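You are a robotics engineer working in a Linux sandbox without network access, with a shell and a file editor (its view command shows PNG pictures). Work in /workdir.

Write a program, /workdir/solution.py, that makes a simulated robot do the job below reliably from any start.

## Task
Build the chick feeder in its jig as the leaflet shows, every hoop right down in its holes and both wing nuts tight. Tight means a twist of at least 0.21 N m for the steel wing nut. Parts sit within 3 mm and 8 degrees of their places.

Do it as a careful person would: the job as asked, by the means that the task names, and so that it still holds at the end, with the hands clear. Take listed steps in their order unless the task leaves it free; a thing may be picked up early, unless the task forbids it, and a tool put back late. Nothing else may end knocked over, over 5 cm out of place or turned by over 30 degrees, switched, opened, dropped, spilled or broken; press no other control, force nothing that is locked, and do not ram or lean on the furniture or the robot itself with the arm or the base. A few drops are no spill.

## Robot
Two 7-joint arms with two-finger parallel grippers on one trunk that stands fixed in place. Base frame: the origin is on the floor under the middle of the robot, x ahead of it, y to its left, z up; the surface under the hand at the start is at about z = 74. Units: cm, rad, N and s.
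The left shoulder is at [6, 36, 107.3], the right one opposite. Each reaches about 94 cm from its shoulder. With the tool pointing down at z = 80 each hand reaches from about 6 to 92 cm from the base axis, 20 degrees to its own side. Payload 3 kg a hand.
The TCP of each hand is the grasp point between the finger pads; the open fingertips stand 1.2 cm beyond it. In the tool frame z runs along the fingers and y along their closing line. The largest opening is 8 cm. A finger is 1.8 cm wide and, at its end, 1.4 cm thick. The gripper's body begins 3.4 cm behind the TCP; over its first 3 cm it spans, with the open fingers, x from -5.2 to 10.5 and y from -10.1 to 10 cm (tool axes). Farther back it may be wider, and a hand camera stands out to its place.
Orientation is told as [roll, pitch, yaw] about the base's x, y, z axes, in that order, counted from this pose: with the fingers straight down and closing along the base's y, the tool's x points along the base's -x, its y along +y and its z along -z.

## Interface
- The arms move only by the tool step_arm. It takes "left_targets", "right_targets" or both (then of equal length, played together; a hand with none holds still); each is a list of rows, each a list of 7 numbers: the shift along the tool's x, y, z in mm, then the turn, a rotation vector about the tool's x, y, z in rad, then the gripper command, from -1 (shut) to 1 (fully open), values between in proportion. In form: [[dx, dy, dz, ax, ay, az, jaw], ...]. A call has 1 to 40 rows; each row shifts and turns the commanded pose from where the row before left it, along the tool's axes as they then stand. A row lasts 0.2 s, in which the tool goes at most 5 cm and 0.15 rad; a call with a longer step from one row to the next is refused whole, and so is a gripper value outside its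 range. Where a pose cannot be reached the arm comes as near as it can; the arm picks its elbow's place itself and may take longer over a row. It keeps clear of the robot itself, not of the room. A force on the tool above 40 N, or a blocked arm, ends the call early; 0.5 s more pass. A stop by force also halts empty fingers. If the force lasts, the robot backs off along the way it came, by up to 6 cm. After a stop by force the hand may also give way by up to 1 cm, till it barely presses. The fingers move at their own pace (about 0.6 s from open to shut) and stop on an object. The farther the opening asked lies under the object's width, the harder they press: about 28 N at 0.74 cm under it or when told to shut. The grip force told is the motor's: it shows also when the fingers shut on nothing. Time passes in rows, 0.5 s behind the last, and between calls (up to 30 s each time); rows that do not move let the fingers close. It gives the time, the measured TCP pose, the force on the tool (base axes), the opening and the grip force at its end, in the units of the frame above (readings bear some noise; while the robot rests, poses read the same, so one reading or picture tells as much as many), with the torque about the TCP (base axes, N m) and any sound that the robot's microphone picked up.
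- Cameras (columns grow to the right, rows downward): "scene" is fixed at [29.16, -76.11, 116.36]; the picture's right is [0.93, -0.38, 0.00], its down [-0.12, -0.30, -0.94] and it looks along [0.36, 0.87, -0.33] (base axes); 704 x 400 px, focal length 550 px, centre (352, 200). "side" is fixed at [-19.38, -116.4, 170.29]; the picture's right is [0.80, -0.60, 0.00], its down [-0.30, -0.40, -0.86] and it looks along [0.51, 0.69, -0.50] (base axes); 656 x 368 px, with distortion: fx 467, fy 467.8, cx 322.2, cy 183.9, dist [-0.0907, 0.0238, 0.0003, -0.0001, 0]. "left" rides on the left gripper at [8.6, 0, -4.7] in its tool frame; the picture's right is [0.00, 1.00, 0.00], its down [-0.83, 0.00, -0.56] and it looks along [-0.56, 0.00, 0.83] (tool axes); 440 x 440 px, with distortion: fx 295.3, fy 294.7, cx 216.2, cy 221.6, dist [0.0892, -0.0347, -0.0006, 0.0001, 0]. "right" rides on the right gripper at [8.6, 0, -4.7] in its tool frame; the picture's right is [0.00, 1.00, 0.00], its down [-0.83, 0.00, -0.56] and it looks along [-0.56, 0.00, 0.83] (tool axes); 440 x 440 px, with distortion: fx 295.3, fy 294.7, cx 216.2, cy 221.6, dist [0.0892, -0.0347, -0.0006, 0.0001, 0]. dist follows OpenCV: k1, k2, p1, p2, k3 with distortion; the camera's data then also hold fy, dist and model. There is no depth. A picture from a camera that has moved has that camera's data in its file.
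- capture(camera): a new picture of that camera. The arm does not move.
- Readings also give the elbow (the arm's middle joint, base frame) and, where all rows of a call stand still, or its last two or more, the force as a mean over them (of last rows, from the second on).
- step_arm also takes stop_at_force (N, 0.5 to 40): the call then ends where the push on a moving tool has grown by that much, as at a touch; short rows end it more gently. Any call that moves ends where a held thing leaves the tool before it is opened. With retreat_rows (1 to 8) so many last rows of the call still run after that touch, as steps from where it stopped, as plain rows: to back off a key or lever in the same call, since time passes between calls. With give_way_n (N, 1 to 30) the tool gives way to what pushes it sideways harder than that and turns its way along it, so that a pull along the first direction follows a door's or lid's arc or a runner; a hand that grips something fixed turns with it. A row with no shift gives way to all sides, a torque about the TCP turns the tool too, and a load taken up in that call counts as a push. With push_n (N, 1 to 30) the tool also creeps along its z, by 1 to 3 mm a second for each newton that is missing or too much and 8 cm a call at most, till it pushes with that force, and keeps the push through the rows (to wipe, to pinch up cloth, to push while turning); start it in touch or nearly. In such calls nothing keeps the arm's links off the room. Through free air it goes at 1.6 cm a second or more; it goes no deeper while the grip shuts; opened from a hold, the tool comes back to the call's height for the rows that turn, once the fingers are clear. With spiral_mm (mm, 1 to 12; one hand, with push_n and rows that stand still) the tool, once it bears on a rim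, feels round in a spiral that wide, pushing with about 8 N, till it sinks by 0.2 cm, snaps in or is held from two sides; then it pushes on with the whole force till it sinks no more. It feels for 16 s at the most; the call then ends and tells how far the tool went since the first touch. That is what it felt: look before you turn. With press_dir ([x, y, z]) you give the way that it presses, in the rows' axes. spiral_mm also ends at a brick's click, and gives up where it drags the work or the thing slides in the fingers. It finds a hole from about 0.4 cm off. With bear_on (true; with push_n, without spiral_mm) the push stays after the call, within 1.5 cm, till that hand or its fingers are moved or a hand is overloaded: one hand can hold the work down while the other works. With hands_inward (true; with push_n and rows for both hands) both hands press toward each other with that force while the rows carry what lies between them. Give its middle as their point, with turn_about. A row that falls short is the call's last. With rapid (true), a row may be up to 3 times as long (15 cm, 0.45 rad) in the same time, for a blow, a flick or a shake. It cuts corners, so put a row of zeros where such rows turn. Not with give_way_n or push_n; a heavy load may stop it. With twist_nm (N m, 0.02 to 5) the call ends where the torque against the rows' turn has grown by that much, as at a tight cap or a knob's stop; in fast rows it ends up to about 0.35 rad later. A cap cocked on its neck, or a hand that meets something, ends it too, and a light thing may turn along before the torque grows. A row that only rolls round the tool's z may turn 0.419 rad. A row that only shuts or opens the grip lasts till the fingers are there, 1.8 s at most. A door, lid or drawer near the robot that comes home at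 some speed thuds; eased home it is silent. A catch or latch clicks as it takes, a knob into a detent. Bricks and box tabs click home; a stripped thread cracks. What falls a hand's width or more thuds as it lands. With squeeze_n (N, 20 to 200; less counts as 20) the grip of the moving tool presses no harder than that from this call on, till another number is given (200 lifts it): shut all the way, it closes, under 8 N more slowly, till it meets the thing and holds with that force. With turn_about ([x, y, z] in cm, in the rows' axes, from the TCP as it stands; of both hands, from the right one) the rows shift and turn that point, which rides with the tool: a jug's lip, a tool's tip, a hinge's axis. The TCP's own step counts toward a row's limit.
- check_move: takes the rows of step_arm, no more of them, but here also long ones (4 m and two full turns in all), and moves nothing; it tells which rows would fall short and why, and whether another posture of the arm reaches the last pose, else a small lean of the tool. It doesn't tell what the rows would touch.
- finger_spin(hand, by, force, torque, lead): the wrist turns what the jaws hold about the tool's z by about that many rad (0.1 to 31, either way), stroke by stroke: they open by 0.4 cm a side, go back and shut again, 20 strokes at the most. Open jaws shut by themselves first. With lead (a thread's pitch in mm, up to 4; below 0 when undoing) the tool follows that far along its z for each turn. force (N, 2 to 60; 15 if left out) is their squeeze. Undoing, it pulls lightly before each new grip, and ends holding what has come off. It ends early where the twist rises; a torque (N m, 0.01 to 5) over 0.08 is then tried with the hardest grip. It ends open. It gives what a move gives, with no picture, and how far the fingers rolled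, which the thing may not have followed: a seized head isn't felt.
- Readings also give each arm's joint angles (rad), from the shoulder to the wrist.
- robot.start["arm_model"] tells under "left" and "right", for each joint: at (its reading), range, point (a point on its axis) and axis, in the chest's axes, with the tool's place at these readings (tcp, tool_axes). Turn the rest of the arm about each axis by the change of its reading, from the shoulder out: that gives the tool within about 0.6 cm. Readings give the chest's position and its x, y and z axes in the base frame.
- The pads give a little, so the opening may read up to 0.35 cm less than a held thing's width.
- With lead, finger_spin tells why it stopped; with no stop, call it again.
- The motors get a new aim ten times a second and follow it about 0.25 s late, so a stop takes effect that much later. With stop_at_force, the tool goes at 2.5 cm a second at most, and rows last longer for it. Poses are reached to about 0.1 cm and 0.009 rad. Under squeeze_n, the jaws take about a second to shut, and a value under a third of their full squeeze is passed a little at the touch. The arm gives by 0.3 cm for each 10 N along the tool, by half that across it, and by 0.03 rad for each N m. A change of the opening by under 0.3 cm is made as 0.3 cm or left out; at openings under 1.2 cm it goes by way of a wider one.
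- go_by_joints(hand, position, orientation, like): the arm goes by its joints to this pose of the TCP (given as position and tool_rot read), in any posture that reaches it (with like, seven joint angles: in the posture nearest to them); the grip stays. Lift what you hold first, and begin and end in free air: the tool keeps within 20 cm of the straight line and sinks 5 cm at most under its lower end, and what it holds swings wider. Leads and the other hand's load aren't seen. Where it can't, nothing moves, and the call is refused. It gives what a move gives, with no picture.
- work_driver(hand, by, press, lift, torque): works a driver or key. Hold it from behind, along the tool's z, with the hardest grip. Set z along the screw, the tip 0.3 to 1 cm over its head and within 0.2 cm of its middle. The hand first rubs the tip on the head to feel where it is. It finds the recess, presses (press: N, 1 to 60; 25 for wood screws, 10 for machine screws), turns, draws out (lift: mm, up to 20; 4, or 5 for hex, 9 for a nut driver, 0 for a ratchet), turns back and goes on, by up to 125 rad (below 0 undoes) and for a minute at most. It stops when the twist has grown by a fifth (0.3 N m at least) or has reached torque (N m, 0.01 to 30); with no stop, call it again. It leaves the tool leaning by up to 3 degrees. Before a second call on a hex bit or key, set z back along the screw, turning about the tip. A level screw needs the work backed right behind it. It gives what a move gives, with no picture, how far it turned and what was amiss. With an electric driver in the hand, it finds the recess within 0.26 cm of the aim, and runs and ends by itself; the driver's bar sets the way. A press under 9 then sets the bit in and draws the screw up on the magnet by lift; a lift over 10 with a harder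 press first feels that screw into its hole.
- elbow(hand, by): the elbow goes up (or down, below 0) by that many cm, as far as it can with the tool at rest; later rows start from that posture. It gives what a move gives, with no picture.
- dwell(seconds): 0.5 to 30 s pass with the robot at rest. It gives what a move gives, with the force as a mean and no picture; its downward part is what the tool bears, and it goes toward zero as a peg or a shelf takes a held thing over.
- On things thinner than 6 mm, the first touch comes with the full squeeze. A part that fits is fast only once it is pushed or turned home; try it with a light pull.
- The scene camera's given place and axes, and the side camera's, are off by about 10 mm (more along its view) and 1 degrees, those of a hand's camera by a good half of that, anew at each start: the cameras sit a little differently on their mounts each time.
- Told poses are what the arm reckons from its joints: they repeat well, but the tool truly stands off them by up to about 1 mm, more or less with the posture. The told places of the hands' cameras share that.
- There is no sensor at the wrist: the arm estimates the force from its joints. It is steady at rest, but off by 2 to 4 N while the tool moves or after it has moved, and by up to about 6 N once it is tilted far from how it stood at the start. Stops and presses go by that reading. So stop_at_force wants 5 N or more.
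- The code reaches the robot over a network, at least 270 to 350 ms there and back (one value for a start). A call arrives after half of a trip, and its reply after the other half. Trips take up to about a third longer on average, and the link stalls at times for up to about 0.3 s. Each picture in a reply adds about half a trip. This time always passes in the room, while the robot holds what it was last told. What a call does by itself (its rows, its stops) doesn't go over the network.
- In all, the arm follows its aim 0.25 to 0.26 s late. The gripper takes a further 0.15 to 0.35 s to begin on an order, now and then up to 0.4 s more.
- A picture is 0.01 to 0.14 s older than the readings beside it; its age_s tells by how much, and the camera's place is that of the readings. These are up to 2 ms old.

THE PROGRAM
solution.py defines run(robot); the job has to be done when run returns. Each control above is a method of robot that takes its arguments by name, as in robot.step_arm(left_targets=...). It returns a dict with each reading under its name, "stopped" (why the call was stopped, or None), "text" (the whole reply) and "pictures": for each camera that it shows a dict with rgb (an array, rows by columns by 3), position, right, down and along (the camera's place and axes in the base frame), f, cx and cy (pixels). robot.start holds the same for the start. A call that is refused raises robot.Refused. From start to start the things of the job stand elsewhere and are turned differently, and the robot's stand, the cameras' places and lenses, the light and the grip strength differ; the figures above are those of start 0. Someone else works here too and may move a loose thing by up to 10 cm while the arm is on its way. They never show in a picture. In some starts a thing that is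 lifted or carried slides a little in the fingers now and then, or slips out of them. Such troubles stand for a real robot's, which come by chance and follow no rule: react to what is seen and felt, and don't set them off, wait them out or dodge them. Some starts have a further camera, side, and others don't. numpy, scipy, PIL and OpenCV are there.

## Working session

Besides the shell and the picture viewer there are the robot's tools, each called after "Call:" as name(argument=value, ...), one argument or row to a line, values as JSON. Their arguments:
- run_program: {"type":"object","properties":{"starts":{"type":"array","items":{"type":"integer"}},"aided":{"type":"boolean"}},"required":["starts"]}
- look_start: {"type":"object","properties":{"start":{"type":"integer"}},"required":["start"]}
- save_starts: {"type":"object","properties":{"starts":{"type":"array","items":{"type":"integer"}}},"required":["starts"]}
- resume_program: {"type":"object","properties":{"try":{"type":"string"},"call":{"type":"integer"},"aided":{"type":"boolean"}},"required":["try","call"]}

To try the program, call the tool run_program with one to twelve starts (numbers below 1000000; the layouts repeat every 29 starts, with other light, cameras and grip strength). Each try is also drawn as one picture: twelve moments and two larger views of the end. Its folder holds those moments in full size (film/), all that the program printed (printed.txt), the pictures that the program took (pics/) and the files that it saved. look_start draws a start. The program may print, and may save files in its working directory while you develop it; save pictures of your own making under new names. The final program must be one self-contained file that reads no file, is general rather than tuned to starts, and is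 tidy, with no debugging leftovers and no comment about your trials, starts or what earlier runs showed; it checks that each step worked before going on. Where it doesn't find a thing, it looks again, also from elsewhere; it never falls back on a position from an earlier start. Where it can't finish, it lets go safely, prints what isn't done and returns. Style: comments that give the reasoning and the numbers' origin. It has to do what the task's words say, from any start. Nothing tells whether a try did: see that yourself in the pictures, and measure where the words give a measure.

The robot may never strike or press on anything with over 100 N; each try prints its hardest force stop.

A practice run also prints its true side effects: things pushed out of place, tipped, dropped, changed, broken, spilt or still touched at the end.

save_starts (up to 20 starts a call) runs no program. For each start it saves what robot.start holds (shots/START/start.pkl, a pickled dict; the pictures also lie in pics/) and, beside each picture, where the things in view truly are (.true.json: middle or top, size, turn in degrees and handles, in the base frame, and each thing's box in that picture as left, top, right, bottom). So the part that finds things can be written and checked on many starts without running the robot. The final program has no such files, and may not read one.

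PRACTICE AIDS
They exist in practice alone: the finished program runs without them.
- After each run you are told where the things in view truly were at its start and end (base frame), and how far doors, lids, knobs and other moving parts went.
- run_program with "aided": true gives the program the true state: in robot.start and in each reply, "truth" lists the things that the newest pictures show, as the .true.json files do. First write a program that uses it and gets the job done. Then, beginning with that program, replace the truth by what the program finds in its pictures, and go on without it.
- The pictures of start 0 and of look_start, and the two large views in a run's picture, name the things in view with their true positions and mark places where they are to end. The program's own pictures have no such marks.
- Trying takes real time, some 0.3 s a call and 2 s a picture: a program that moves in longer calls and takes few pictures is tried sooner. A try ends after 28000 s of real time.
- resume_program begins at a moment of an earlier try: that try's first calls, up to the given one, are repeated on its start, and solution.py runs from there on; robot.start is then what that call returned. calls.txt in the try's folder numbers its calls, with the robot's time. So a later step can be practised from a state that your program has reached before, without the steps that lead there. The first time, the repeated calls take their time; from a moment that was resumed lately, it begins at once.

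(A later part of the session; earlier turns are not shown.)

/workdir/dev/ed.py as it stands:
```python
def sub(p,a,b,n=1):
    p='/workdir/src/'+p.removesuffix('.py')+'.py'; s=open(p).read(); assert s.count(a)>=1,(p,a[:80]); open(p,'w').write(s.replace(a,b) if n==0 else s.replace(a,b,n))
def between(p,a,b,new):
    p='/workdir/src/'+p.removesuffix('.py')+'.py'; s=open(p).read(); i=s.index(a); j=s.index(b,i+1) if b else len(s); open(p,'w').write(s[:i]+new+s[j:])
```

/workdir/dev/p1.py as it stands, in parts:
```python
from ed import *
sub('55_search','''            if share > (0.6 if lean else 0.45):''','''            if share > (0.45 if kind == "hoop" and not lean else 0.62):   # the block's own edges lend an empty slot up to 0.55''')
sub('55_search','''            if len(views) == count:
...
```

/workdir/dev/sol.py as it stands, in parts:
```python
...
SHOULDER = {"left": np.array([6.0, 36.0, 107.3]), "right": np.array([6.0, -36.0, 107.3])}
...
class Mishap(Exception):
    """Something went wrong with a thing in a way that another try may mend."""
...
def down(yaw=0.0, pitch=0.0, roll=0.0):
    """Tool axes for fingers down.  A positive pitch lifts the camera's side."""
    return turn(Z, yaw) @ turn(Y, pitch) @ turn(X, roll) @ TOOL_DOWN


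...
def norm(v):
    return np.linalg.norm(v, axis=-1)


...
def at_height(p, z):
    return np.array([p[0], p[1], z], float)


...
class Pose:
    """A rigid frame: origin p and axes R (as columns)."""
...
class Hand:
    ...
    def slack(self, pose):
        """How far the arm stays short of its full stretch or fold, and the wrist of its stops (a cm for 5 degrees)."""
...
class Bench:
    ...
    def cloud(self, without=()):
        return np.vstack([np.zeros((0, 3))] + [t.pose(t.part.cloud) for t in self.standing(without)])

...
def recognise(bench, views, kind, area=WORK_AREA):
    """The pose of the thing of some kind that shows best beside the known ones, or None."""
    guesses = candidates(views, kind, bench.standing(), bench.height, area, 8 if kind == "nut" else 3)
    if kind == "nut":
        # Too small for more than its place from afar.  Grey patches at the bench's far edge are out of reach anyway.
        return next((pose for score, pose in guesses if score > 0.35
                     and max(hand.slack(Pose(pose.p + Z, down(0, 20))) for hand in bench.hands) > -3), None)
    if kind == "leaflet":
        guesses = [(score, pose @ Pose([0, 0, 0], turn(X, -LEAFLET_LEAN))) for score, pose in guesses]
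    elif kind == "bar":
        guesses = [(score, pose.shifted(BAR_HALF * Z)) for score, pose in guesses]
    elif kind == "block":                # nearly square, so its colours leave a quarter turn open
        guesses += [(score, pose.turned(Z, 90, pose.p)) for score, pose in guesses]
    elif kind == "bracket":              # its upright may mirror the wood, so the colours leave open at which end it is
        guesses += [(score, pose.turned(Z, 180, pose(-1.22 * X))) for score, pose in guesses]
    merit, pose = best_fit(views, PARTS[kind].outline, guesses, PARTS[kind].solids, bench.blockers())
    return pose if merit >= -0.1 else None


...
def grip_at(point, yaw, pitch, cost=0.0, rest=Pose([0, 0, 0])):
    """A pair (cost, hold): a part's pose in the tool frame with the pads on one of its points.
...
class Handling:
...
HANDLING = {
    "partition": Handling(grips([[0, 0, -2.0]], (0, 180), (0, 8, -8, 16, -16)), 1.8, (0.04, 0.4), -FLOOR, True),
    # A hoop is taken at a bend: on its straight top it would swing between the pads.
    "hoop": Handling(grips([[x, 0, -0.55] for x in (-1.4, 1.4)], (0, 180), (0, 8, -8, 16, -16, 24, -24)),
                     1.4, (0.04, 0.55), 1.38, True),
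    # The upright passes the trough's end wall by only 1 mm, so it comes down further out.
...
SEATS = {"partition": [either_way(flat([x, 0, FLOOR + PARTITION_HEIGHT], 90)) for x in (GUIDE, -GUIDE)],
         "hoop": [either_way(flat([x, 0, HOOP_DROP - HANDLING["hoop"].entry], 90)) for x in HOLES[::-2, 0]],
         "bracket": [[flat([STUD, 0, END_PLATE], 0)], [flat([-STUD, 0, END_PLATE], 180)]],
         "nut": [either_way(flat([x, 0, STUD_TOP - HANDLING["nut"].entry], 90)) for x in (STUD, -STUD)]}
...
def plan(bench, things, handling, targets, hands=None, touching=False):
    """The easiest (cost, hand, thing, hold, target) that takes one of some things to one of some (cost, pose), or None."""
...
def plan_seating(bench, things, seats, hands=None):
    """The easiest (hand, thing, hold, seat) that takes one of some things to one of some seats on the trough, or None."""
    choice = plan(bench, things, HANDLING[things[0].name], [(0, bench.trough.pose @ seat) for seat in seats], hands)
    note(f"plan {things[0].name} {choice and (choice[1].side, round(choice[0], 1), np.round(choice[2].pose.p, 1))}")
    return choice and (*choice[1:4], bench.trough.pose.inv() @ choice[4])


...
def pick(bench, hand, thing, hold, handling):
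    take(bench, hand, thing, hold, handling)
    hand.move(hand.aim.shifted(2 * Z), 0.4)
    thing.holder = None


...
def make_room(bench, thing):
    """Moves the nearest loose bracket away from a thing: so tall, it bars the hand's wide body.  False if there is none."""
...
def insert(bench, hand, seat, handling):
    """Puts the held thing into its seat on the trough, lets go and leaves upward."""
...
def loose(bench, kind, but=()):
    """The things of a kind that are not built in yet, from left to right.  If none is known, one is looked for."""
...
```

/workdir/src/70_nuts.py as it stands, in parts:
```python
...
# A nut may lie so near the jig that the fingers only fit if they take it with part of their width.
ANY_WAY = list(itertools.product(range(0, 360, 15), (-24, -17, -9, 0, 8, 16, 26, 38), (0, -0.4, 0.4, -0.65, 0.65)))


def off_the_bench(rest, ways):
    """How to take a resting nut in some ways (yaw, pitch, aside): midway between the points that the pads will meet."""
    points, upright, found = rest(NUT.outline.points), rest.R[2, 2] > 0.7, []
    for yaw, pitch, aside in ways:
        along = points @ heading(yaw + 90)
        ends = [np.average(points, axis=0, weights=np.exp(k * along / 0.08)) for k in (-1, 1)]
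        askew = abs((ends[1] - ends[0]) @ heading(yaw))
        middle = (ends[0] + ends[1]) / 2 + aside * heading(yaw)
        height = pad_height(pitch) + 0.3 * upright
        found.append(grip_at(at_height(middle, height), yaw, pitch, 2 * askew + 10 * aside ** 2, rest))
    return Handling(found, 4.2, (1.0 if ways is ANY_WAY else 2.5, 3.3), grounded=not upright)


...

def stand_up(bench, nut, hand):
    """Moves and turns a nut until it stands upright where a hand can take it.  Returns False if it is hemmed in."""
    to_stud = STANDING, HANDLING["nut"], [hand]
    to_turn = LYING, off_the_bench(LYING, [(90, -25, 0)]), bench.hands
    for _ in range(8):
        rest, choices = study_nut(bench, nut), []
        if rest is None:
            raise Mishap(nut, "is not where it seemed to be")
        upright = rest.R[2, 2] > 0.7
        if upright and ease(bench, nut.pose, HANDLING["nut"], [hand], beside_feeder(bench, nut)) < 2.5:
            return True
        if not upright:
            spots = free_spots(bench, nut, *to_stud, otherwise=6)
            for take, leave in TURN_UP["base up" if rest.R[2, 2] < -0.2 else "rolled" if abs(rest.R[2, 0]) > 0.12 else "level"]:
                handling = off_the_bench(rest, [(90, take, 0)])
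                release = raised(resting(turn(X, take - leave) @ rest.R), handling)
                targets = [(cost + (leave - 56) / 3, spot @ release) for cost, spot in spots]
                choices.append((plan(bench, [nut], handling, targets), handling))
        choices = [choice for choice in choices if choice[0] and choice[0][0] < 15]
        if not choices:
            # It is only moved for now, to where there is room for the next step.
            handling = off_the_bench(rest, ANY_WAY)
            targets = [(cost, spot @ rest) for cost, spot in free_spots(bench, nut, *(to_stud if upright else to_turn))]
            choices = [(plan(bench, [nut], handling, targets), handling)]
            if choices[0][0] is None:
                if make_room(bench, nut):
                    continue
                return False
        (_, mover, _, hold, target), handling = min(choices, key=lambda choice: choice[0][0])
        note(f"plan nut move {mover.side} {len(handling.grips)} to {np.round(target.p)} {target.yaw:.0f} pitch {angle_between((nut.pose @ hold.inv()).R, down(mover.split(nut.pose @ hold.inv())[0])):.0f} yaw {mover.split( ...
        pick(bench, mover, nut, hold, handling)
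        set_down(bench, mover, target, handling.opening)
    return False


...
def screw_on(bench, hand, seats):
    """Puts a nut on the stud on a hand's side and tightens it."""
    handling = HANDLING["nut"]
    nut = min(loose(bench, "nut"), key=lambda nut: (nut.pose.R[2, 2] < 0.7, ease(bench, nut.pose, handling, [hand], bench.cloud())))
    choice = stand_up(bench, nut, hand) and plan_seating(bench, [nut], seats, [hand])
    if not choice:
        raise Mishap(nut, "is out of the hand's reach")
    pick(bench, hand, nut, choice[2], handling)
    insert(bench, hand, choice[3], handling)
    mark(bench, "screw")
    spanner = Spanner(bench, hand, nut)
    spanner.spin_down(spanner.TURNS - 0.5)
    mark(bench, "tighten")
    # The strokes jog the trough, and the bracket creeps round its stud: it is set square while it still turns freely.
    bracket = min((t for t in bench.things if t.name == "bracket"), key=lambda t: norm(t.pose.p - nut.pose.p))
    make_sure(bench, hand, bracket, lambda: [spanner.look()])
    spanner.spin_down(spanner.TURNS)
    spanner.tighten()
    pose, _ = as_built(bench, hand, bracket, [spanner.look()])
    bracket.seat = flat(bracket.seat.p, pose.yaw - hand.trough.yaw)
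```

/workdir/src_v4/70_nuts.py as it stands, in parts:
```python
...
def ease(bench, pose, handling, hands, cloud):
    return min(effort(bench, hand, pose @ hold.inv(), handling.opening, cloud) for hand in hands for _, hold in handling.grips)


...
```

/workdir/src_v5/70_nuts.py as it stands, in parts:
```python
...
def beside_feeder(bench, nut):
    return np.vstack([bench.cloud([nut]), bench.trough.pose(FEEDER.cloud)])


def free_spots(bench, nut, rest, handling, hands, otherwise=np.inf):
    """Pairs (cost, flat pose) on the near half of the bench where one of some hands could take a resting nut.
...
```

```bash
cd /workdir/dev; cat > p2.py <<'E'
from ed import *
sub('55_search','''        return next((pose for score, pose in guesses if score > 0.35
                     and max(hand.slack(Pose(pose.p + Z, down(0, 20))) for hand in bench.hands) > -3), None)''',
'''        return next((pose for score, pose in guesses
                     if score > 0.35 and min(norm((pose.p - shoulder)[:2]) for shoulder in SHOULDER.values()) < 90), None)''')
sub('70_nuts','''ANY_WAY = list(itertools.product(range(0, 360, 15), (-24, -17, -9, 0, 8, 16, 26, 38), (0, -0.4, 0.4, -0.65, 0.65)))


def off_the_bench(rest, ways):''','''ANY_WAY = list(itertools.product(range(0, 360, 15), (-24, -17, -9, 0, 8, 16, 26, 38), (0, -0.4, 0.4, -0.65, 0.65)))
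LAST_WAYS = ANY_WAY + list(itertools.product(range(0, 360, 15), (-30, 48), (0, -0.4, 0.4)))


def off_the_bench(rest, ways, opening=4.2):''')
sub('70_nuts','''        found.append(grip_at(at_height(middle, height), yaw, pitch, 2 * askew + 10 * aside ** 2, rest))
    return Handling(found, 4.2, (1.0 if ways is ANY_WAY else 2.5, 3.3), grounded=not upright)''','''        if np.ptp(along) < opening - 0.6:
            found.append(grip_at(at_height(middle, height), yaw, pitch, 2 * askew + 10 * aside ** 2, rest))
    return Handling(found, opening, (1.0 if len(ways) > 1 else 2.5, 3.3), grounded=not upright)''')
sub('70_nuts','''            handling = off_the_bench(rest, ANY_WAY)
            targets = [(cost, spot @ rest) for cost, spot in free_spots(bench, nut, *(to_stud if upright else to_turn))]
            choices = [(plan(bench, [nut], handling, targets), handling)]
            if choices[0][0] is None:
                if make_room(bench, nut):
                    continue
                return False
''','''            targets = [(cost, spot @ rest) for cost, spot in free_spots(bench, nut, *(to_stud if upright else to_turn))]
            for ways, opening in ((ANY_WAY, 4.2), (LAST_WAYS, 3.7), (LAST_WAYS, 2.8)):
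                handling = off_the_bench(rest, ways, opening)
                choices = [(plan(bench, [nut], handling, targets), handling)]
                if choices[0][0]:
                    break
            else:
                if make_room(bench, nut):
                    continue
                return False
''')
sub('70_nuts','''        if upright and ease(bench, nut.pose, HANDLING["nut"], [hand], beside_feeder(bench, nut)) < 2.5:
            return True''','''        if on_stud(bench, nut, hand) or upright and ease(bench, nut.pose, HANDLING["nut"], [hand], beside_feeder(bench, nut)) < 2.5:
            return True''')
sub('70_nuts','''def stand_up(bench, nut, hand):''','''def on_stud(bench, nut, hand):
    """Whether a nut that has slipped has dropped right onto the stud on a hand's side, over its bracket."""
    stud = bench.trough.pose(SEATS["nut"][hand is bench.right][0].p)
    return (norm(nut.pose.p - stud) < 0.5 and nut.pose.R[2, 2] > 0.9
            and any(t.name == "bracket" and norm(t.pose.p - stud) < 1.5 for t in bench.things))


def stand_up(bench, nut, hand):''')
sub('70_nuts','''    nut = min(loose(bench, "nut"), key=lambda nut: (nut.pose.R[2, 2] < 0.7, ease(bench, nut.pose, handling, [hand], bench.cloud())))
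    choice = stand_up(bench, nut, hand) and plan_seating(bench, [nut], seats, [hand])
    if not choice:
        raise Mishap(nut, "is out of the hand's reach")
    pick(bench, hand, nut, choice[2], handling)
    insert(bench, hand, choice[3], handling)
''','''    # One that has fallen near this stud comes first, as it may lie in the way there.
    nut = min(loose(bench, "nut"), key=lambda nut: (norm(nut.pose.p - hand.trough(seats[0].p)) > 7, nut.pose.R[2, 2] < 0.7,
                                                    ease(bench, nut.pose, handling, [hand], bench.cloud())))
    upright = stand_up(bench, nut, hand)
    if on_stud(bench, nut, hand):
        nut.seat = seats[0]
    else:
        choice = upright and plan_seating(bench, [nut], seats, [hand])
        if not choice:
            raise Mishap(nut, "is out of the hand's reach")
        pick(bench, hand, nut, choice[2], handling)
        insert(bench, hand, choice[3], handling)
''')
E
python p2.py; grep -n "def spin_down" -A12 ../src/70_nuts.py | head -20; ./build.sh e20; python -c "import sol"
```

```text
207:    def spin_down(self, turns):
208-        """Quarter turns, on the wing tips and on the body by turns, until the nut has made so many in all."""
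209-        misses = 0
210-        for _ in range(4 * self.TURNS):
211-            # The nut runs a degree or two ahead in each stroke, and 15 degrees off its tips slip from the pads:
212-            # so the hand looks at it again after each turn.  It was put on with its wings at 90 degrees.
213-            wings = self.wings()
214-            self.turned += wrap(90 - self.turned - wings, 180)
215-            self.come_down(min(wrap(wings - 5, 90) + 5, self.SWING))
216-            for stroke in range(4):
217-                if stroke:
218-                    self.turn_to(self.SWING - 1)
219-                start, left = self.swing, 360 * turns - self.turned
```

Call:
run_program(
  starts=[160,161,162,163,164,165,166,167,168,169,170,171],
  aided=true,
)

```text
start 160: the program ran to its end; ended at 1949 s after 1030 calls; force stops 0; side effects: none; picture: runs/041_start160/film.png
truly, at the start (base frame, cm): trough partition middle [48.5, 25.4, 77.2], turned -91.0 degrees; trough partition middle [48.5, 21.4, 77.2], turned -91.0 degrees; wire hoop middle [77.3, 32.9, 77.5], turned -102.0 degrees; wire hoop middle [76.6, 29.6, 77.5], turned -102.0 degrees; wire hoop middle [75.9, 26.5, 77.5], turned -102.0 degrees; wire hoop middle [75.3, 23.4, 77.5], turned -102.0 degrees; wire hoop middle [74.6, 20.2, 77.5], turned -102.0 degrees; wire hoop middle [74.0, 17.2, 77.5], turned -102.0 degrees; wire hoop middle [73.3, 14.0, 77.5], turned -102.0 degrees; wire hoop middle [72.6, 10.9, 77.5], turned -102.0 degrees; fork bracket middle [46.0, -32.8, 80.2], turned -93.0 degrees; fork bracket middle [57.8, -29.6, 80.2], turned -163.0 degrees; red spinner bar middle [79.1, -10.2, 74.8], turned -97.0 degrees; steel wing nut middle [69.0, 2.9, 74.7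], turned -76.0 degrees; steel wing nut middle [70.4, -12.6, 74.7], turned 11.0 degrees; partition block middle [48.5, 23.4, 75.0], turned -91.0 degrees
truly, at the end (base frame, cm): trough partition middle [59.1, 8.6, 78.1], turned -90.0 degrees; trough partition middle [59.1, -2.5, 78.1], turned -90.0 degrees; wire hoop middle [59.1, 13.0, 80.9], turned -90.0 degrees; wire hoop middle [59.1, 10.2, 80.9], turned -90.0 degrees; wire hoop middle [59.1, 7.4, 80.9], turned -90.0 degrees; wire hoop middle [59.2, 4.5, 80.9], turned -90.0 degrees; wire hoop middle [59.1, 1.8, 80.9], turned -90.0 degrees; wire hoop middle [59.2, -1.0, 80.9], turned -90.0 degrees; wire hoop middle [59.2, -3.8, 80.9], turned -90.0 degrees; wire hoop middle [59.1, -6.6, 80.9], turned -90.0 degrees; fork bracket middle [59.0, -12.4, 81.7], turned -86.0 degrees; fork bracket middle [59.1, 18.5, 81.7], turned 90.0 degrees; red spinner bar middle [58.9, 3.0, 86.5], turned -90.0 degrees; steel wing nut middle [59.1, 19.6, 76.7], turned -54.0 degrees; steel wing nut middle [59.1, -13.6, 76.7], turned 129.0 degrees; partition block middle [48.5, 23.5, 75.0], turned -91.0 degrees
the nut is not where it seemed to be: looking again
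  at [69.2  3.2 74. ] t 111.4
the chick feeder is built
[3, 2, 1, 1, 2, 1, 1, 2] 1948.0

start 161: the program ran to its end; ended at 1995 s after 1001 calls; force stops 0; side effects: none; picture: runs/041_start161/film.png
truly, at the start (base frame, cm): trough partition middle [58.5, 25.9, 77.2], turned -63.0 degrees; trough partition middle [60.3, 22.4, 77.2], turned -63.0 degrees; wire hoop middle [74.9, 14.9, 77.5], turned -94.0 degrees; wire hoop middle [74.6, 11.6, 77.5], turned -94.0 degrees; wire hoop middle [74.4, 8.4, 77.5], turned -94.0 degrees; wire hoop middle [74.2, 5.2, 77.5], turned -94.0 degrees; wire hoop middle [74.0, 2.0, 77.5], turned -94.0 degrees; wire hoop middle [73.7, -1.1, 77.5], turned -94.0 degrees; wire hoop middle [73.5, -4.4, 77.5], turned -94.0 degrees; wire hoop middle [73.3, -7.5, 77.5], turned -94.0 degrees; fork bracket middle [56.5, -40.9, 80.2], turned 141.0 degrees; fork bracket middle [48.9, -24.6, 80.2], turned 172.0 degrees; red spinner bar middle [76.2, -26.4, 74.8], turned 94.0 degrees; steel wing nut middle [67.8, -16.3, 74.7], turned 38.0 degrees; steel wing nut middle [69.8, -21.4, 74.7], turned 101.0 degrees; partition block middle [59.4, 24.1, 75.0], turned -63.0 degrees
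truly, at the end (base frame, cm): trough partition middle [59.2, -1.4, 78.1], turned -90.0 degrees; trough partition middle [59.2, -12.5, 78.1], turned -90.0 degrees; wire hoop middle [59.0, 2.7, 80.9], turned -90.0 degrees; wire hoop middle [59.0, -0.1, 80.9], turned -90.0 degrees; wire hoop middle [59.0, -2.9, 80.9], turned -90.0 degrees; wire hoop middle [59.1, -5.7, 80.9], turned -90.0 degrees; wire hoop middle [59.1, -8.5, 80.9], turned -90.0 degrees; wire hoop middle [59.2, -11.3, 80.9], turned -90.0 degrees; wire hoop middle [59.1, -14.1, 80.9], turned -90.0 degrees; wire hoop middle [59.1, -16.9, 80.9], turned -90.0 degrees; fork bracket middle [59.2, 8.4, 81.7], turned 92.0 degrees; fork bracket middle [59.1, -22.4, 81.7], turned -90.0 degrees; red spinner bar middle [59.2, -6.9, 86.5], turned -90.0 degrees; steel wing nut middle [59.1, 9.6, 76.7], turned -61.0 degrees; steel wing nut middle [59.1, -23.6, 76.7], turned -60.0 degrees; partition block middle [59.4, 24.1, 75.0], turned -62.0 degrees
the chick feeder is built
[1, 1, 0, 1, 1, 0, 0, 1] 1994.1

start 162: the program ran to its end; ended at 2071 s after 1048 calls; force stops 0; side effects: none; picture: runs/041_start162/film.png
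truly, at the start (base frame, cm): trough partition middle [55.4, 24.4, 77.2], turned -88.0 degrees; trough partition middle [55.6, 20.4, 77.2], turned -88.0 degrees; wire hoop middle [74.5, 20.0, 77.5], turned -97.0 degrees; wire hoop middle [74.1, 16.8, 77.5], turned -97.0 degrees; wire hoop middle [73.7, 13.6, 77.5], turned -97.0 degrees; wire hoop middle [73.3, 10.4, 77.5], turned -97.0 degrees; wire hoop middle [72.9, 7.2, 77.5], turned -97.0 degrees; wire hoop middle [72.5, 4.2, 77.5], turned -97.0 degrees; wire hoop middle [72.1, 0.9, 77.5], turned -97.0 degrees; wire hoop middle [71.7, -2.2, 77.5], turned -97.0 degrees; fork bracket middle [57.2, -35.3, 80.2], turned -85.0 degrees; fork bracket middle [63.8, -44.9, 80.2], turned -156.0 degrees; red spinner bar middle [42.4, -21.2, 74.8], turned 71.0 degrees; steel wing nut middle [75.3, -14.9, 74.7], turned -77.0 degrees; steel wing nut middle [69.7, -32.5, 74.7], turned 132.0 degrees; feeder trough middle [59.0, -7.0, 77.3], turned -90.0 degrees
truly, at the end (base frame, cm): trough partition middle [59.1, -1.4, 78.1], turned -90.0 degrees; trough partition middle [59.1, -12.6, 78.1], turned -90.0 degrees; wire hoop middle [59.0, 2.7, 80.9], turned -90.0 degrees; wire hoop middle [59.0, 0.0, 80.9], turned -90.0 degrees; wire hoop middle [59.1, -2.8, 80.9], turned -90.0 degrees; wire hoop middle [59.1, -5.6, 80.9], turned -90.0 degrees; wire hoop middle [59.1, -8.4, 80.9], turned -90.0 degrees; wire hoop middle [59.1, -11.2, 80.9], turned -90.0 degrees; wire hoop middle [59.1, -14.0, 80.9], turned -90.0 degrees; wire hoop middle [59.1, -16.9, 80.9], turned -90.0 degrees; fork bracket middle [59.0, -22.2, 81.7], turned -90.0 degrees; fork bracket middle [59.0, 8.4, 81.7], turned 88.0 degrees; red spinner bar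 middle [59.0, -6.9, 86.5], turned 91.0 degrees; steel wing nut middle [59.1, -23.5, 76.7], turned -63.0 degrees; steel wing nut middle [59.1, 9.7, 76.7], turned 113.0 degrees; partition block middle [55.5, 22.4, 75.0], turned -87.0 degrees
the bar is not where it was: looking again
  at [ 42.4 -21.2  74.8] t 1950.6
the chick feeder is built
[2, 0, 1, 1, 0, 1, 0, 1] 2069.8

start 163: the program ran to its end; ended at 2231 s after 1144 calls; force stops 0; side effects: none; picture: runs/041_start163/film.png
truly, at the start (base frame, cm): trough partition middle [51.4, 26.5, 77.2], turned -103.0 degrees; trough partition middle [50.5, 22.6, 77.2], turned -103.0 degrees; wire hoop middle [75.8, 27.9, 77.5], turned -88.0 degrees; wire hoop middle [75.9, 24.6, 77.5], turned -88.0 degrees; wire hoop middle [76.0, 21.4, 77.5], turned -88.0 degrees; wire hoop middle [76.1, 18.2, 77.5], turned -88.0 degrees; wire hoop middle [76.3, 15.0, 77.5], turned -88.0 degrees; wire hoop middle [76.4, 11.9, 77.5], turned -88.0 degrees; wire hoop middle [76.5, 8.6, 77.5], turned -88.0 degrees; wire hoop middle [76.6, 5.5, 77.5], turned -88.0 degrees; fork bracket middle [45.5, -14.9, 80.2], turned 43.0 degrees; fork bracket middle [61.7, -29.9, 80.2], turned 83.0 degrees; red spinner bar middle [78.9, -23.6, 74.8], turned -86.0 degrees; steel wing nut middle [67.1, -10.3, 74.7], turned -78.0 degrees; steel wing nut middle [72.1, -3.6, 75.0], turned -75.0 degrees; feeder trough middle [59.0, -2.0, 77.3], turned -90.0 degrees
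truly, at the end (base frame, cm): trough partition middle [59.2, 3.7, 78.1], turned -90.0 degrees; trough partition middle [59.2, -7.5, 78.1], turned -91.0 degrees; wire hoop middle [59.0, 7.8, 80.9], turned -90.0 degrees; wire hoop middle [59.1, 5.0, 80.9], turned -90.0 degrees; wire hoop middle [59.1, 2.1, 80.9], turned -90.0 degrees; wire hoop middle [59.2, -0.6, 80.9], turned -90.0 degrees; wire hoop middle [59.2, -3.4, 80.9], turned -90.0 degrees; wire hoop middle [59.2, -6.2, 80.9], turned -90.0 degrees; wire hoop middle [59.2, -9.0, 80.9], turned -90.0 degrees; wire hoop middle [59.2, -11.8, 80.9], turned -90.0 degrees; fork bracket middle [59.0, -17.3, 81.7], turned -89.0 degrees; fork bracket middle [59.2, 13.4, 81.7], turned 92.0 degrees; red spinner bar middle [59.1, -1.9, 86.5], turned -90.0 degrees; steel wing nut middle [59.1, -18.5, 76.7], turned 134.0 degrees; steel wing nut middle [59.1, 14.7, 76.7], turned -43.0 degrees; partition block middle [50.9, 24.5, 75.0], turned -103.0 degrees
the chick feeder is built
[1, 0, 2, 1, 1, 1, 0, 0] 2229.9

start 164: the program ran to its end; ended at 1875 s after 993 calls; force stops 0; side effects: none; picture: runs/041_start164/film.png
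truly, at the start (base frame, cm): trough partition middle [55.7, 31.9, 77.2], turned -106.0 degrees; trough partition middle [54.6, 28.1, 77.2], turned -106.0 degrees; wire hoop middle [75.7, 26.7, 77.5], turned -97.0 degrees; wire hoop middle [75.3, 23.4, 77.5], turned -97.0 degrees; wire hoop middle [75.0, 20.2, 77.5], turned -97.0 degrees; wire hoop middle [74.6, 17.0, 77.5], turned -97.0 degrees; wire hoop middle [74.2, 13.9, 77.5], turned -97.0 degrees; wire hoop middle [73.8, 10.8, 77.5], turned -97.0 degrees; wire hoop middle [73.4, 7.5, 77.5], turned -97.0 degrees; wire hoop middle [73.0, 4.4, 77.5], turned -97.0 degrees; fork bracket middle [71.6, -24.3, 80.2], turned 28.0 degrees; fork bracket middle [47.0, -16.7, 80.2], turned 71.0 degrees; red spinner bar middle [78.0, -20.1, 74.8], turned -90.0 degrees; steel wing nut middle [68.3, -6.1, 74.7], turned 16.0 degrees; steel wing nut middle [72.2, -14.7, 74.7], turned -121.0 degrees; partition block middle [55.2, 30.0, 75.0], turned -106.0 degrees
truly, at the end (base frame, cm): trough partition middle [59.1, -7.6, 78.1], turned -90.0 degrees; trough partition middle [59.0, 3.6, 78.1], turned -90.0 degrees; wire hoop middle [59.0, 7.7, 80.9], turned -90.0 degrees; wire hoop middle [59.0, 4.9, 80.9], turned -90.0 degrees; wire hoop middle [59.0, 2.1, 80.9], turned -90.0 degrees; wire hoop middle [59.1, -0.7, 80.9], turned -90.0 degrees; wire hoop middle [59.1, -3.5, 80.9], turned -90.0 degrees; wire hoop middle [59.1, -6.3, 80.9], turned -90.0 degrees; wire hoop middle [59.1, -9.2, 80.9], turned -90.0 degrees; wire hoop middle [59.1, -12.0, 80.9], turned -90.0 degrees; fork bracket middle [58.9, -17.3, 81.7], turned -89.0 degrees; fork bracket middle [59.2, 13.4, 81.7], turned 92.0 degrees; red spinner bar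 middle [59.1, -1.8, 86.5], turned -91.0 degrees; steel wing nut middle [59.1, 14.6, 76.7], turned 113.0 degrees; steel wing nut middle [59.0, -18.6, 76.7], turned -65.0 degrees; partition block middle [55.2, 30.0, 75.0], turned -105.0 degrees
the chick feeder is built
[1, 0, 0, 1, 1, 1, 1, 1] 1874.6

start 165: the program ran to its end; ended at 1887 s after 993 calls; force stops 0; side effects: none; picture: runs/041_start165/film.png
truly, at the start (base frame, cm): trough partition middle [53.7, 36.7, 77.2], turned -107.0 degrees; trough partition middle [52.5, 32.9, 77.2], turned -107.0 degrees; wire hoop middle [81.8, 28.7, 77.5], turned -98.0 degrees; wire hoop middle [81.4, 25.4, 77.5], turned -98.0 degrees; wire hoop middle [80.9, 22.2, 77.5], turned -98.0 degrees; wire hoop middle [80.5, 19.0, 77.5], turned -98.0 degrees; wire hoop middle [80.1, 15.9, 77.5], turned -98.0 degrees; wire hoop middle [79.7, 12.8, 77.5], turned -98.0 degrees; wire hoop middle [79.2, 9.5, 77.5], turned -98.0 degrees; wire hoop middle [78.8, 6.5, 77.5], turned -98.0 degrees; fork bracket middle [53.3, -9.6, 80.2], turned -146.0 degrees; fork bracket middle [50.7, -29.9, 80.2], turned 139.0 degrees; red spinner bar middle [82.6, -13.8, 74.8], turned -90.0 degrees; steel wing nut middle [73.4, -16.7, 74.7], turned -76.0 degrees; steel wing nut middle [72.0, -5.3, 74.7], turned -100.0 degrees; partition block middle [53.1, 34.8, 75.0], turned -107.0 degrees
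truly, at the end (base frame, cm): trough partition middle [64.1, -2.5, 78.1], turned -90.0 degrees; trough partition middle [64.1, 8.6, 78.1], turned -90.0 degrees; wire hoop middle [64.0, 12.7, 80.9], turned -90.0 degrees; wire hoop middle [64.0, 9.9, 80.9], turned -90.0 degrees; wire hoop middle [64.0, 7.2, 80.9], turned -90.0 degrees; wire hoop middle [64.1, 4.4, 80.9], turned -90.0 degrees; wire hoop middle [64.2, 1.6, 80.9], turned -90.0 degrees; wire hoop middle [64.2, -1.2, 80.9], turned -90.0 degrees; wire hoop middle [64.1, -4.0, 80.9], turned -90.0 degrees; wire hoop middle [64.2, -6.8, 80.9], turned -90.0 degrees; fork bracket middle [64.0, -12.3, 81.7], turned -89.0 degrees; fork bracket middle [64.1, 18.4, 81.7], turned 91.0 degrees; red spinner bar middle [64.0, 3.2, 86.5], turned -90.0 degrees; steel wing nut middle [64.1, -13.5, 76.7], turned -61.0 degrees; steel wing nut middle [64.1, 19.7, 76.7], turned -67.0 degrees; partition block middle [53.1, 34.8, 75.0], turned -107.0 degrees
the chick feeder is built
[2, 1, 1, 1, 1, 0, 0, 1] 1886.0

start 166: the program ran to its end; ended at 1910 s after 980 calls; force stops 0; side effects: none; picture: runs/041_start166/film.png
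truly, at the start (base frame, cm): trough partition middle [58.3, 34.4, 77.2], turned -75.0 degrees; trough partition middle [59.3, 30.5, 77.2], turned -75.0 degrees; wire hoop middle [76.5, 30.8, 77.5], turned -87.0 degrees; wire hoop middle [76.7, 27.5, 77.5], turned -87.0 degrees; wire hoop middle [76.8, 24.3, 77.5], turned -87.0 degrees; wire hoop middle [77.0, 21.1, 77.5], turned -87.0 degrees; wire hoop middle [77.1, 17.9, 77.5], turned -87.0 degrees; wire hoop middle [77.3, 14.8, 77.5], turned -87.0 degrees; wire hoop middle [77.4, 11.5, 77.5], turned -87.0 degrees; wire hoop middle [77.6, 8.4, 77.5], turned -87.0 degrees; fork bracket middle [65.3, -30.3, 80.2], turned -99.0 degrees; fork bracket middle [45.5, -30.4, 80.2], turned -155.0 degrees; red spinner bar middle [82.8, -15.8, 74.8], turned -90.0 degrees; steel wing nut middle [72.4, -17.1, 74.7], turned -60.0 degrees; steel wing nut middle [74.4, -27.7, 74.7], turned 98.0 degrees; feeder trough middle [64.0, -2.0, 77.3], turned -90.0 degrees
truly, at the end (base frame, cm): trough partition middle [64.1, 3.7, 78.1], turned -90.0 degrees; trough partition middle [64.0, -7.5, 78.1], turned -90.0 degrees; wire hoop middle [64.0, 7.8, 80.9], turned -90.0 degrees; wire hoop middle [64.0, 5.0, 80.9], turned -90.0 degrees; wire hoop middle [64.1, 2.4, 80.9], turned -90.0 degrees; wire hoop middle [64.2, -0.4, 80.9], turned -90.0 degrees; wire hoop middle [64.1, -3.4, 80.9], turned -90.0 degrees; wire hoop middle [64.1, -6.2, 80.9], turned -90.0 degrees; wire hoop middle [64.1, -9.0, 80.9], turned -90.0 degrees; wire hoop middle [64.1, -11.4, 80.9], turned 90.0 degrees; fork bracket middle [64.0, -17.2, 81.7], turned -89.0 degrees; fork bracket middle [64.0, 13.5, 81.7], turned 89.0 degrees; red spinner bar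 middle [63.9, -1.7, 86.5], turned -90.0 degrees; steel wing nut middle [64.1, 14.7, 76.7], turned -66.0 degrees; steel wing nut middle [64.1, -18.5, 76.7], turned -64.0 degrees; partition block middle [58.8, 32.4, 75.0], turned -75.0 degrees
the nut is not where it was: looking again
  at [45.  -6.  73.9] t 828.9
the chick feeder is built
[1, 1, 2, 2, 1, 1, 1, 8] 1909.0

start 167: the program ran to its end; ended at 2120 s after 1090 calls; force stops 0; side effects: none; picture: runs/041_start167/film.png
truly, at the start (base frame, cm): trough partition middle [47.7, 16.4, 77.2], turned -66.0 degrees; trough partition middle [49.3, 12.7, 77.2], turned -66.0 degrees; wire hoop middle [77.3, 14.8, 77.5], turned -107.0 degrees; wire hoop middle [76.3, 11.6, 77.5], turned -107.0 degrees; wire hoop middle [75.4, 8.5, 77.5], turned -107.0 degrees; wire hoop middle [74.5, 5.5, 77.5], turned -107.0 degrees; wire hoop middle [73.5, 2.4, 77.5], turned -107.0 degrees; wire hoop middle [72.6, -0.6, 77.5], turned -107.0 degrees; wire hoop middle [71.7, -3.7, 77.5], turned -107.0 degrees; wire hoop middle [70.8, -6.7, 77.5], turned -107.0 degrees; fork bracket middle [49.2, -31.6, 80.2], turned -72.0 degrees; fork bracket middle [62.8, -39.2, 80.2], turned 106.0 degrees; red spinner bar middle [81.2, -28.9, 74.8], turned 93.0 degrees; steel wing nut middle [68.1, -22.7, 74.7], turned -123.0 degrees; steel wing nut middle [75.1, -27.4, 74.7], turned -20.0 degrees; feeder trough middle [59.0, -12.0, 77.3], turned -90.0 degrees
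truly, at the end (base frame, cm): trough partition middle [59.0, -6.4, 78.1], turned -90.0 degrees; trough partition middle [59.0, -17.6, 78.1], turned -90.0 degrees; wire hoop middle [58.9, -2.3, 80.9], turned -90.0 degrees; wire hoop middle [58.9, -5.1, 80.9], turned -90.0 degrees; wire hoop middle [58.9, -7.9, 80.9], turned -90.0 degrees; wire hoop middle [59.0, -10.7, 80.9], turned -90.0 degrees; wire hoop middle [59.1, -13.5, 80.9], turned -90.0 degrees; wire hoop middle [59.1, -16.3, 80.9], turned -90.0 degrees; wire hoop middle [59.0, -19.1, 80.9], turned -90.0 degrees; wire hoop middle [59.0, -21.9, 80.9], turned -90.0 degrees; fork bracket middle [59.1, -27.3, 81.7], turned -90.0 degrees; fork bracket middle [59.0, 3.3, 81.7], turned 91.0 degrees; red spinner bar middle [59.0, -11.9, 86.5], turned -90.0 degrees; steel wing nut middle [58.9, 4.6, 76.7], turned -53.0 degrees; steel wing nut middle [59.0, -28.6, 76.7], turned -61.0 degrees; partition block middle [48.5, 14.5, 75.0], turned -68.0 degrees
the nut is not where it seemed to be: looking again
  at [ 75.6 -27.2  74. ] t 221.8
the chick feeder is built
[1, 1, 1, 1, 1, 1, 1, 0] 2118.8

start 168: the program ran to its end; ended at 2005 s after 1008 calls; force stops 0; side effects: none; picture: runs/041_start168/film.png
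truly, at the start (base frame, cm): trough partition middle [54.4, 18.4, 77.2], turned -80.0 degrees; trough partition middle [55.1, 14.4, 77.2], turned -80.0 degrees; wire hoop middle [77.6, 15.3, 77.5], turned -93.0 degrees; wire hoop middle [77.4, 12.0, 77.5], turned -93.0 degrees; wire hoop middle [77.3, 8.8, 77.5], turned -93.0 degrees; wire hoop middle [77.1, 5.7, 77.5], turned -93.0 degrees; wire hoop middle [76.9, 2.5, 77.5], turned -93.0 degrees; wire hoop middle [76.7, -0.6, 77.5], turned -93.0 degrees; wire hoop middle [76.5, -3.9, 77.5], turned -93.0 degrees; wire hoop middle [76.4, -7.0, 77.5], turned -93.0 degrees; fork bracket middle [56.3, -35.5, 80.2], turned -160.0 degrees; fork bracket middle [72.0, -36.4, 80.2], turned 122.0 degrees; red spinner bar middle [78.0, -28.0, 74.8], turned -90.0 degrees; steel wing nut middle [69.2, -25.4, 74.7], turned 74.0 degrees; steel wing nut middle [73.8, -20.2, 74.7], turned -78.0 degrees; partition block middle [54.8, 16.4, 75.0], turned -80.0 degrees
truly, at the end (base frame, cm): trough partition middle [59.1, -6.4, 78.1], turned -90.0 degrees; trough partition middle [59.1, -17.6, 78.1], turned -90.0 degrees; wire hoop middle [58.9, -2.3, 80.9], turned -90.0 degrees; wire hoop middle [58.9, -5.1, 80.9], turned -90.0 degrees; wire hoop middle [59.0, -7.9, 80.9], turned -90.0 degrees; wire hoop middle [59.0, -10.7, 80.9], turned -90.0 degrees; wire hoop middle [59.1, -13.1, 80.9], turned -90.0 degrees; wire hoop middle [59.0, -16.3, 80.9], turned -90.0 degrees; wire hoop middle [59.1, -19.1, 80.9], turned -90.0 degrees; wire hoop middle [59.1, -21.7, 80.9], turned -90.0 degrees; fork bracket middle [59.0, -27.3, 81.7], turned -89.0 degrees; fork bracket middle [59.1, 3.3, 81.7], turned 92.0 degrees; red spinner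 bar middle [59.1, -11.9, 86.5], turned -90.0 degrees; steel wing nut middle [59.1, -28.6, 76.7], turned -59.0 degrees; steel wing nut middle [59.0, 4.6, 76.7], turned -53.0 degrees; partition block middle [54.8, 16.3, 75.0], turned -80.0 degrees
the bar is not where it was: looking again
  at [ 76.  -28.   74.9] t 1877.1
the chick feeder is built
[1, 2, 1, 1, 8, 0, 1, 2] 2004.4

start 169: the program ran to its end; ended at 2339 s after 1216 calls; force stops 0; side effects: none; picture: runs/041_start169/film.png
truly, at the start (base frame, cm): trough partition middle [50.1, 24.7, 77.2], turned -97.0 degrees; trough partition middle [49.6, 20.7, 77.2], turned -97.0 degrees; wire hoop middle [77.2, 17.9, 77.5], turned -88.0 degrees; wire hoop middle [77.3, 14.6, 77.5], turned -88.0 degrees; wire hoop middle [77.4, 11.4, 77.5], turned -88.0 degrees; wire hoop middle [77.5, 8.2, 77.5], turned -88.0 degrees; wire hoop middle [77.6, 5.0, 77.5], turned -88.0 degrees; wire hoop middle [77.6, 1.9, 77.5], turned -88.0 degrees; wire hoop middle [77.7, -1.4, 77.5], turned -88.0 degrees; wire hoop middle [77.8, -4.5, 77.5], turned -88.0 degrees; fork bracket middle [63.2, -36.4, 80.2], turned 57.0 degrees; fork bracket middle [48.4, -23.5, 80.2], turned -54.0 degrees; red spinner bar middle [81.2, -21.5, 74.8], turned -89.0 degrees; steel wing nut middle [73.5, -13.7, 74.7], turned 66.0 degrees; steel wing nut middle [70.2, -25.2, 74.7], turned -116.0 degrees; feeder trough middle [59.0, -7.0, 77.3], turned -90.0 degrees
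truly, at the end (base frame, cm): trough partition middle [59.0, -1.4, 78.1], turned -90.0 degrees; trough partition middle [59.1, -12.6, 78.1], turned -90.0 degrees; wire hoop middle [59.0, 2.9, 80.9], turned -90.0 degrees; wire hoop middle [59.0, 0.2, 80.9], turned -90.0 degrees; wire hoop middle [59.1, -2.7, 80.9], turned -90.0 degrees; wire hoop middle [59.1, -5.5, 80.9], turned -90.0 degrees; wire hoop middle [59.2, -8.3, 80.9], turned -90.0 degrees; wire hoop middle [59.2, -11.1, 80.9], turned -90.0 degrees; wire hoop middle [59.1, -13.9, 80.9], turned -90.0 degrees; wire hoop middle [59.2, -16.7, 80.9], turned -90.0 degrees; fork bracket middle [59.1, 8.3, 81.7], turned 91.0 degrees; fork bracket middle [59.1, -22.3, 81.7], turned -90.0 degrees; red spinner bar middle [59.1, -6.9, 86.5], turned -90.0 degrees; steel wing nut middle [59.1, 9.6, 76.7], turned -49.0 degrees; steel wing nut middle [59.1, -23.6, 76.7], turned -50.0 degrees; partition block middle [49.8, 22.6, 75.0], turned -96.0 degrees
the bracket slipped out of the jaws: looking again
  at [ 59.  -24.   81.5] t 814.1
the nut slipped out of the jaws: looking again
  at [47.9 -5.1 91.7] t 1428.3
the bar is not in its place: looking again
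  at [59.1 -6.9 86.7] t 2170.8
the bar slipped out of the jaws: looking again
the chick feeder is built
[1, 2, 2, 2, 1, 2, 2, 2] 2338.8

start 170: the program ran to its end; ended at 2021 s after 1042 calls; force stops 0; side effects: none; picture: runs/041_start170/film.png
truly, at the start (base frame, cm): trough partition middle [54.2, 21.9, 77.2], turned -125.0 degrees; trough partition middle [51.9, 18.6, 77.2], turned -125.0 degrees; wire hoop middle [75.7, 18.8, 77.5], turned -88.0 degrees; wire hoop middle [75.8, 15.5, 77.5], turned -88.0 degrees; wire hoop middle [75.9, 12.3, 77.5], turned -88.0 degrees; wire hoop middle [76.1, 9.1, 77.5], turned -88.0 degrees; wire hoop middle [76.2, 5.9, 77.5], turned -88.0 degrees; wire hoop middle [76.3, 2.8, 77.5], turned -88.0 degrees; wire hoop middle [76.4, -0.5, 77.5], turned -88.0 degrees; wire hoop middle [76.5, -3.6, 77.5], turned -88.0 degrees; fork bracket middle [39.6, -25.7, 80.2], turned 159.0 degrees; fork bracket middle [53.4, -5.2, 80.2], turned -178.0 degrees; red spinner bar middle [80.9, -26.2, 74.8], turned -88.0 degrees; steel wing nut middle [75.3, -16.5, 74.7], turned -84.0 degrees; steel wing nut middle [65.2, -32.2, 74.7], turned -82.0 degrees; feeder trough middle [64.0, -7.0, 77.3], turned -90.0 degrees
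truly, at the end (base frame, cm): trough partition middle [64.1, -12.5, 78.1], turned -90.0 degrees; trough partition middle [64.1, -1.3, 78.1], turned 90.0 degrees; wire hoop middle [64.0, 3.0, 80.9], turned -90.0 degrees; wire hoop middle [64.1, 0.2, 80.9], turned -90.0 degrees; wire hoop middle [64.0, -2.6, 80.9], turned -90.0 degrees; wire hoop middle [64.1, -5.4, 80.9], turned -90.0 degrees; wire hoop middle [64.2, -8.2, 80.9], turned -90.0 degrees; wire hoop middle [64.2, -11.0, 80.9], turned 90.0 degrees; wire hoop middle [64.2, -13.8, 80.9], turned 90.0 degrees; wire hoop middle [64.2, -16.6, 80.9], turned 90.0 degrees; fork bracket middle [64.1, 8.4, 81.7], turned 91.0 degrees; fork bracket middle [64.1, -22.2, 81.7], turned -88.0 degrees; red spinner bar middle [64.0, -6.8, 86.5], turned -90.0 degrees; steel wing nut middle [64.1, 9.7, 76.7], turned -45.0 degrees; steel wing nut middle [64.1, -23.5, 76.7], turned -43.0 degrees; partition block middle [53.0, 20.2, 75.0], turned -125.0 degrees
the nut slipped out of the jaws: looking again
  at [ 64.3 -34.6  77.7] t 178.6
the nut could not be reached without touching something: looking again
  at [ 63.4 -33.2  75. ] t 218.3
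the chick feeder is built
[1, 2, 2, 2, 2, 1, 2, 0] 2020.3

start 171: the program ran to its end; ended at 2107 s after 1087 calls; force stops 0; side effects: none; picture: runs/041_start171/film.png
truly, at the start (base frame, cm): trough partition middle [61.6, 31.3, 77.2], turned -91.0 degrees; trough partition middle [61.5, 27.3, 77.2], turned -91.0 degrees; wire hoop middle [73.0, 29.7, 77.5], turned -84.0 degrees; wire hoop middle [73.4, 26.5, 77.5], turned -84.0 degrees; wire hoop middle [73.7, 23.3, 77.5], turned -84.0 degrees; wire hoop middle [74.0, 20.1, 77.5], turned -84.0 degrees; wire hoop middle [74.4, 16.9, 77.5], turned -84.0 degrees; wire hoop middle [74.7, 13.8, 77.5], turned -84.0 degrees; wire hoop middle [75.0, 10.5, 77.5], turned -84.0 degrees; wire hoop middle [75.3, 7.5, 77.5], turned -84.0 degrees; fork bracket middle [45.8, 4.9, 80.2], turned -160.0 degrees; fork bracket middle [65.8, -28.7, 80.2], turned -17.0 degrees; red spinner bar middle [77.5, -12.6, 74.8], turned -89.0 degrees; steel wing nut middle [68.9, -0.5, 74.7], turned -95.0 degrees; steel wing nut middle [70.8, -9.3, 74.7], turned -163.0 degrees; feeder trough middle [59.0, 3.0, 77.3], turned -90.0 degrees
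truly, at the end (base frame, cm): trough partition middle [59.0, 8.7, 78.1], turned 90.0 degrees; trough partition middle [59.1, -2.5, 78.1], turned -90.0 degrees; wire hoop middle [59.0, 13.1, 80.9], turned -90.0 degrees; wire hoop middle [59.0, 10.2, 80.9], turned -90.0 degrees; wire hoop middle [59.1, 7.4, 80.9], turned -90.0 degrees; wire hoop middle [59.1, 4.6, 80.9], turned -90.0 degrees; wire hoop middle [59.0, 1.8, 80.9], turned -90.0 degrees; wire hoop middle [59.1, -1.0, 80.9], turned -90.0 degrees; wire hoop middle [59.1, -3.8, 80.9], turned -90.0 degrees; wire hoop middle [59.1, -6.6, 80.9], turned -90.0 degrees; fork bracket middle [59.1, 18.4, 81.7], turned 92.0 degrees; fork bracket middle [59.0, -12.3, 81.7], turned -89.0 degrees; red spinner bar middle [59.0, 3.2, 86.5], turned -90.0 degrees; steel wing nut middle [59.1, 19.7, 76.7], turned -42.0 degrees; steel wing nut middle [59.1, -13.5, 76.7], turned -46.0 degrees; rusty burner middle [61.5, -55.0, 75.9], turned -90.0 degrees
the bar is not in its place: looking again
  at [59.   3.2 86.6] t 1913.3
the chick feeder is built
[3, 2, 1, 1, 2, 1, 2, 1] 2106.2
```

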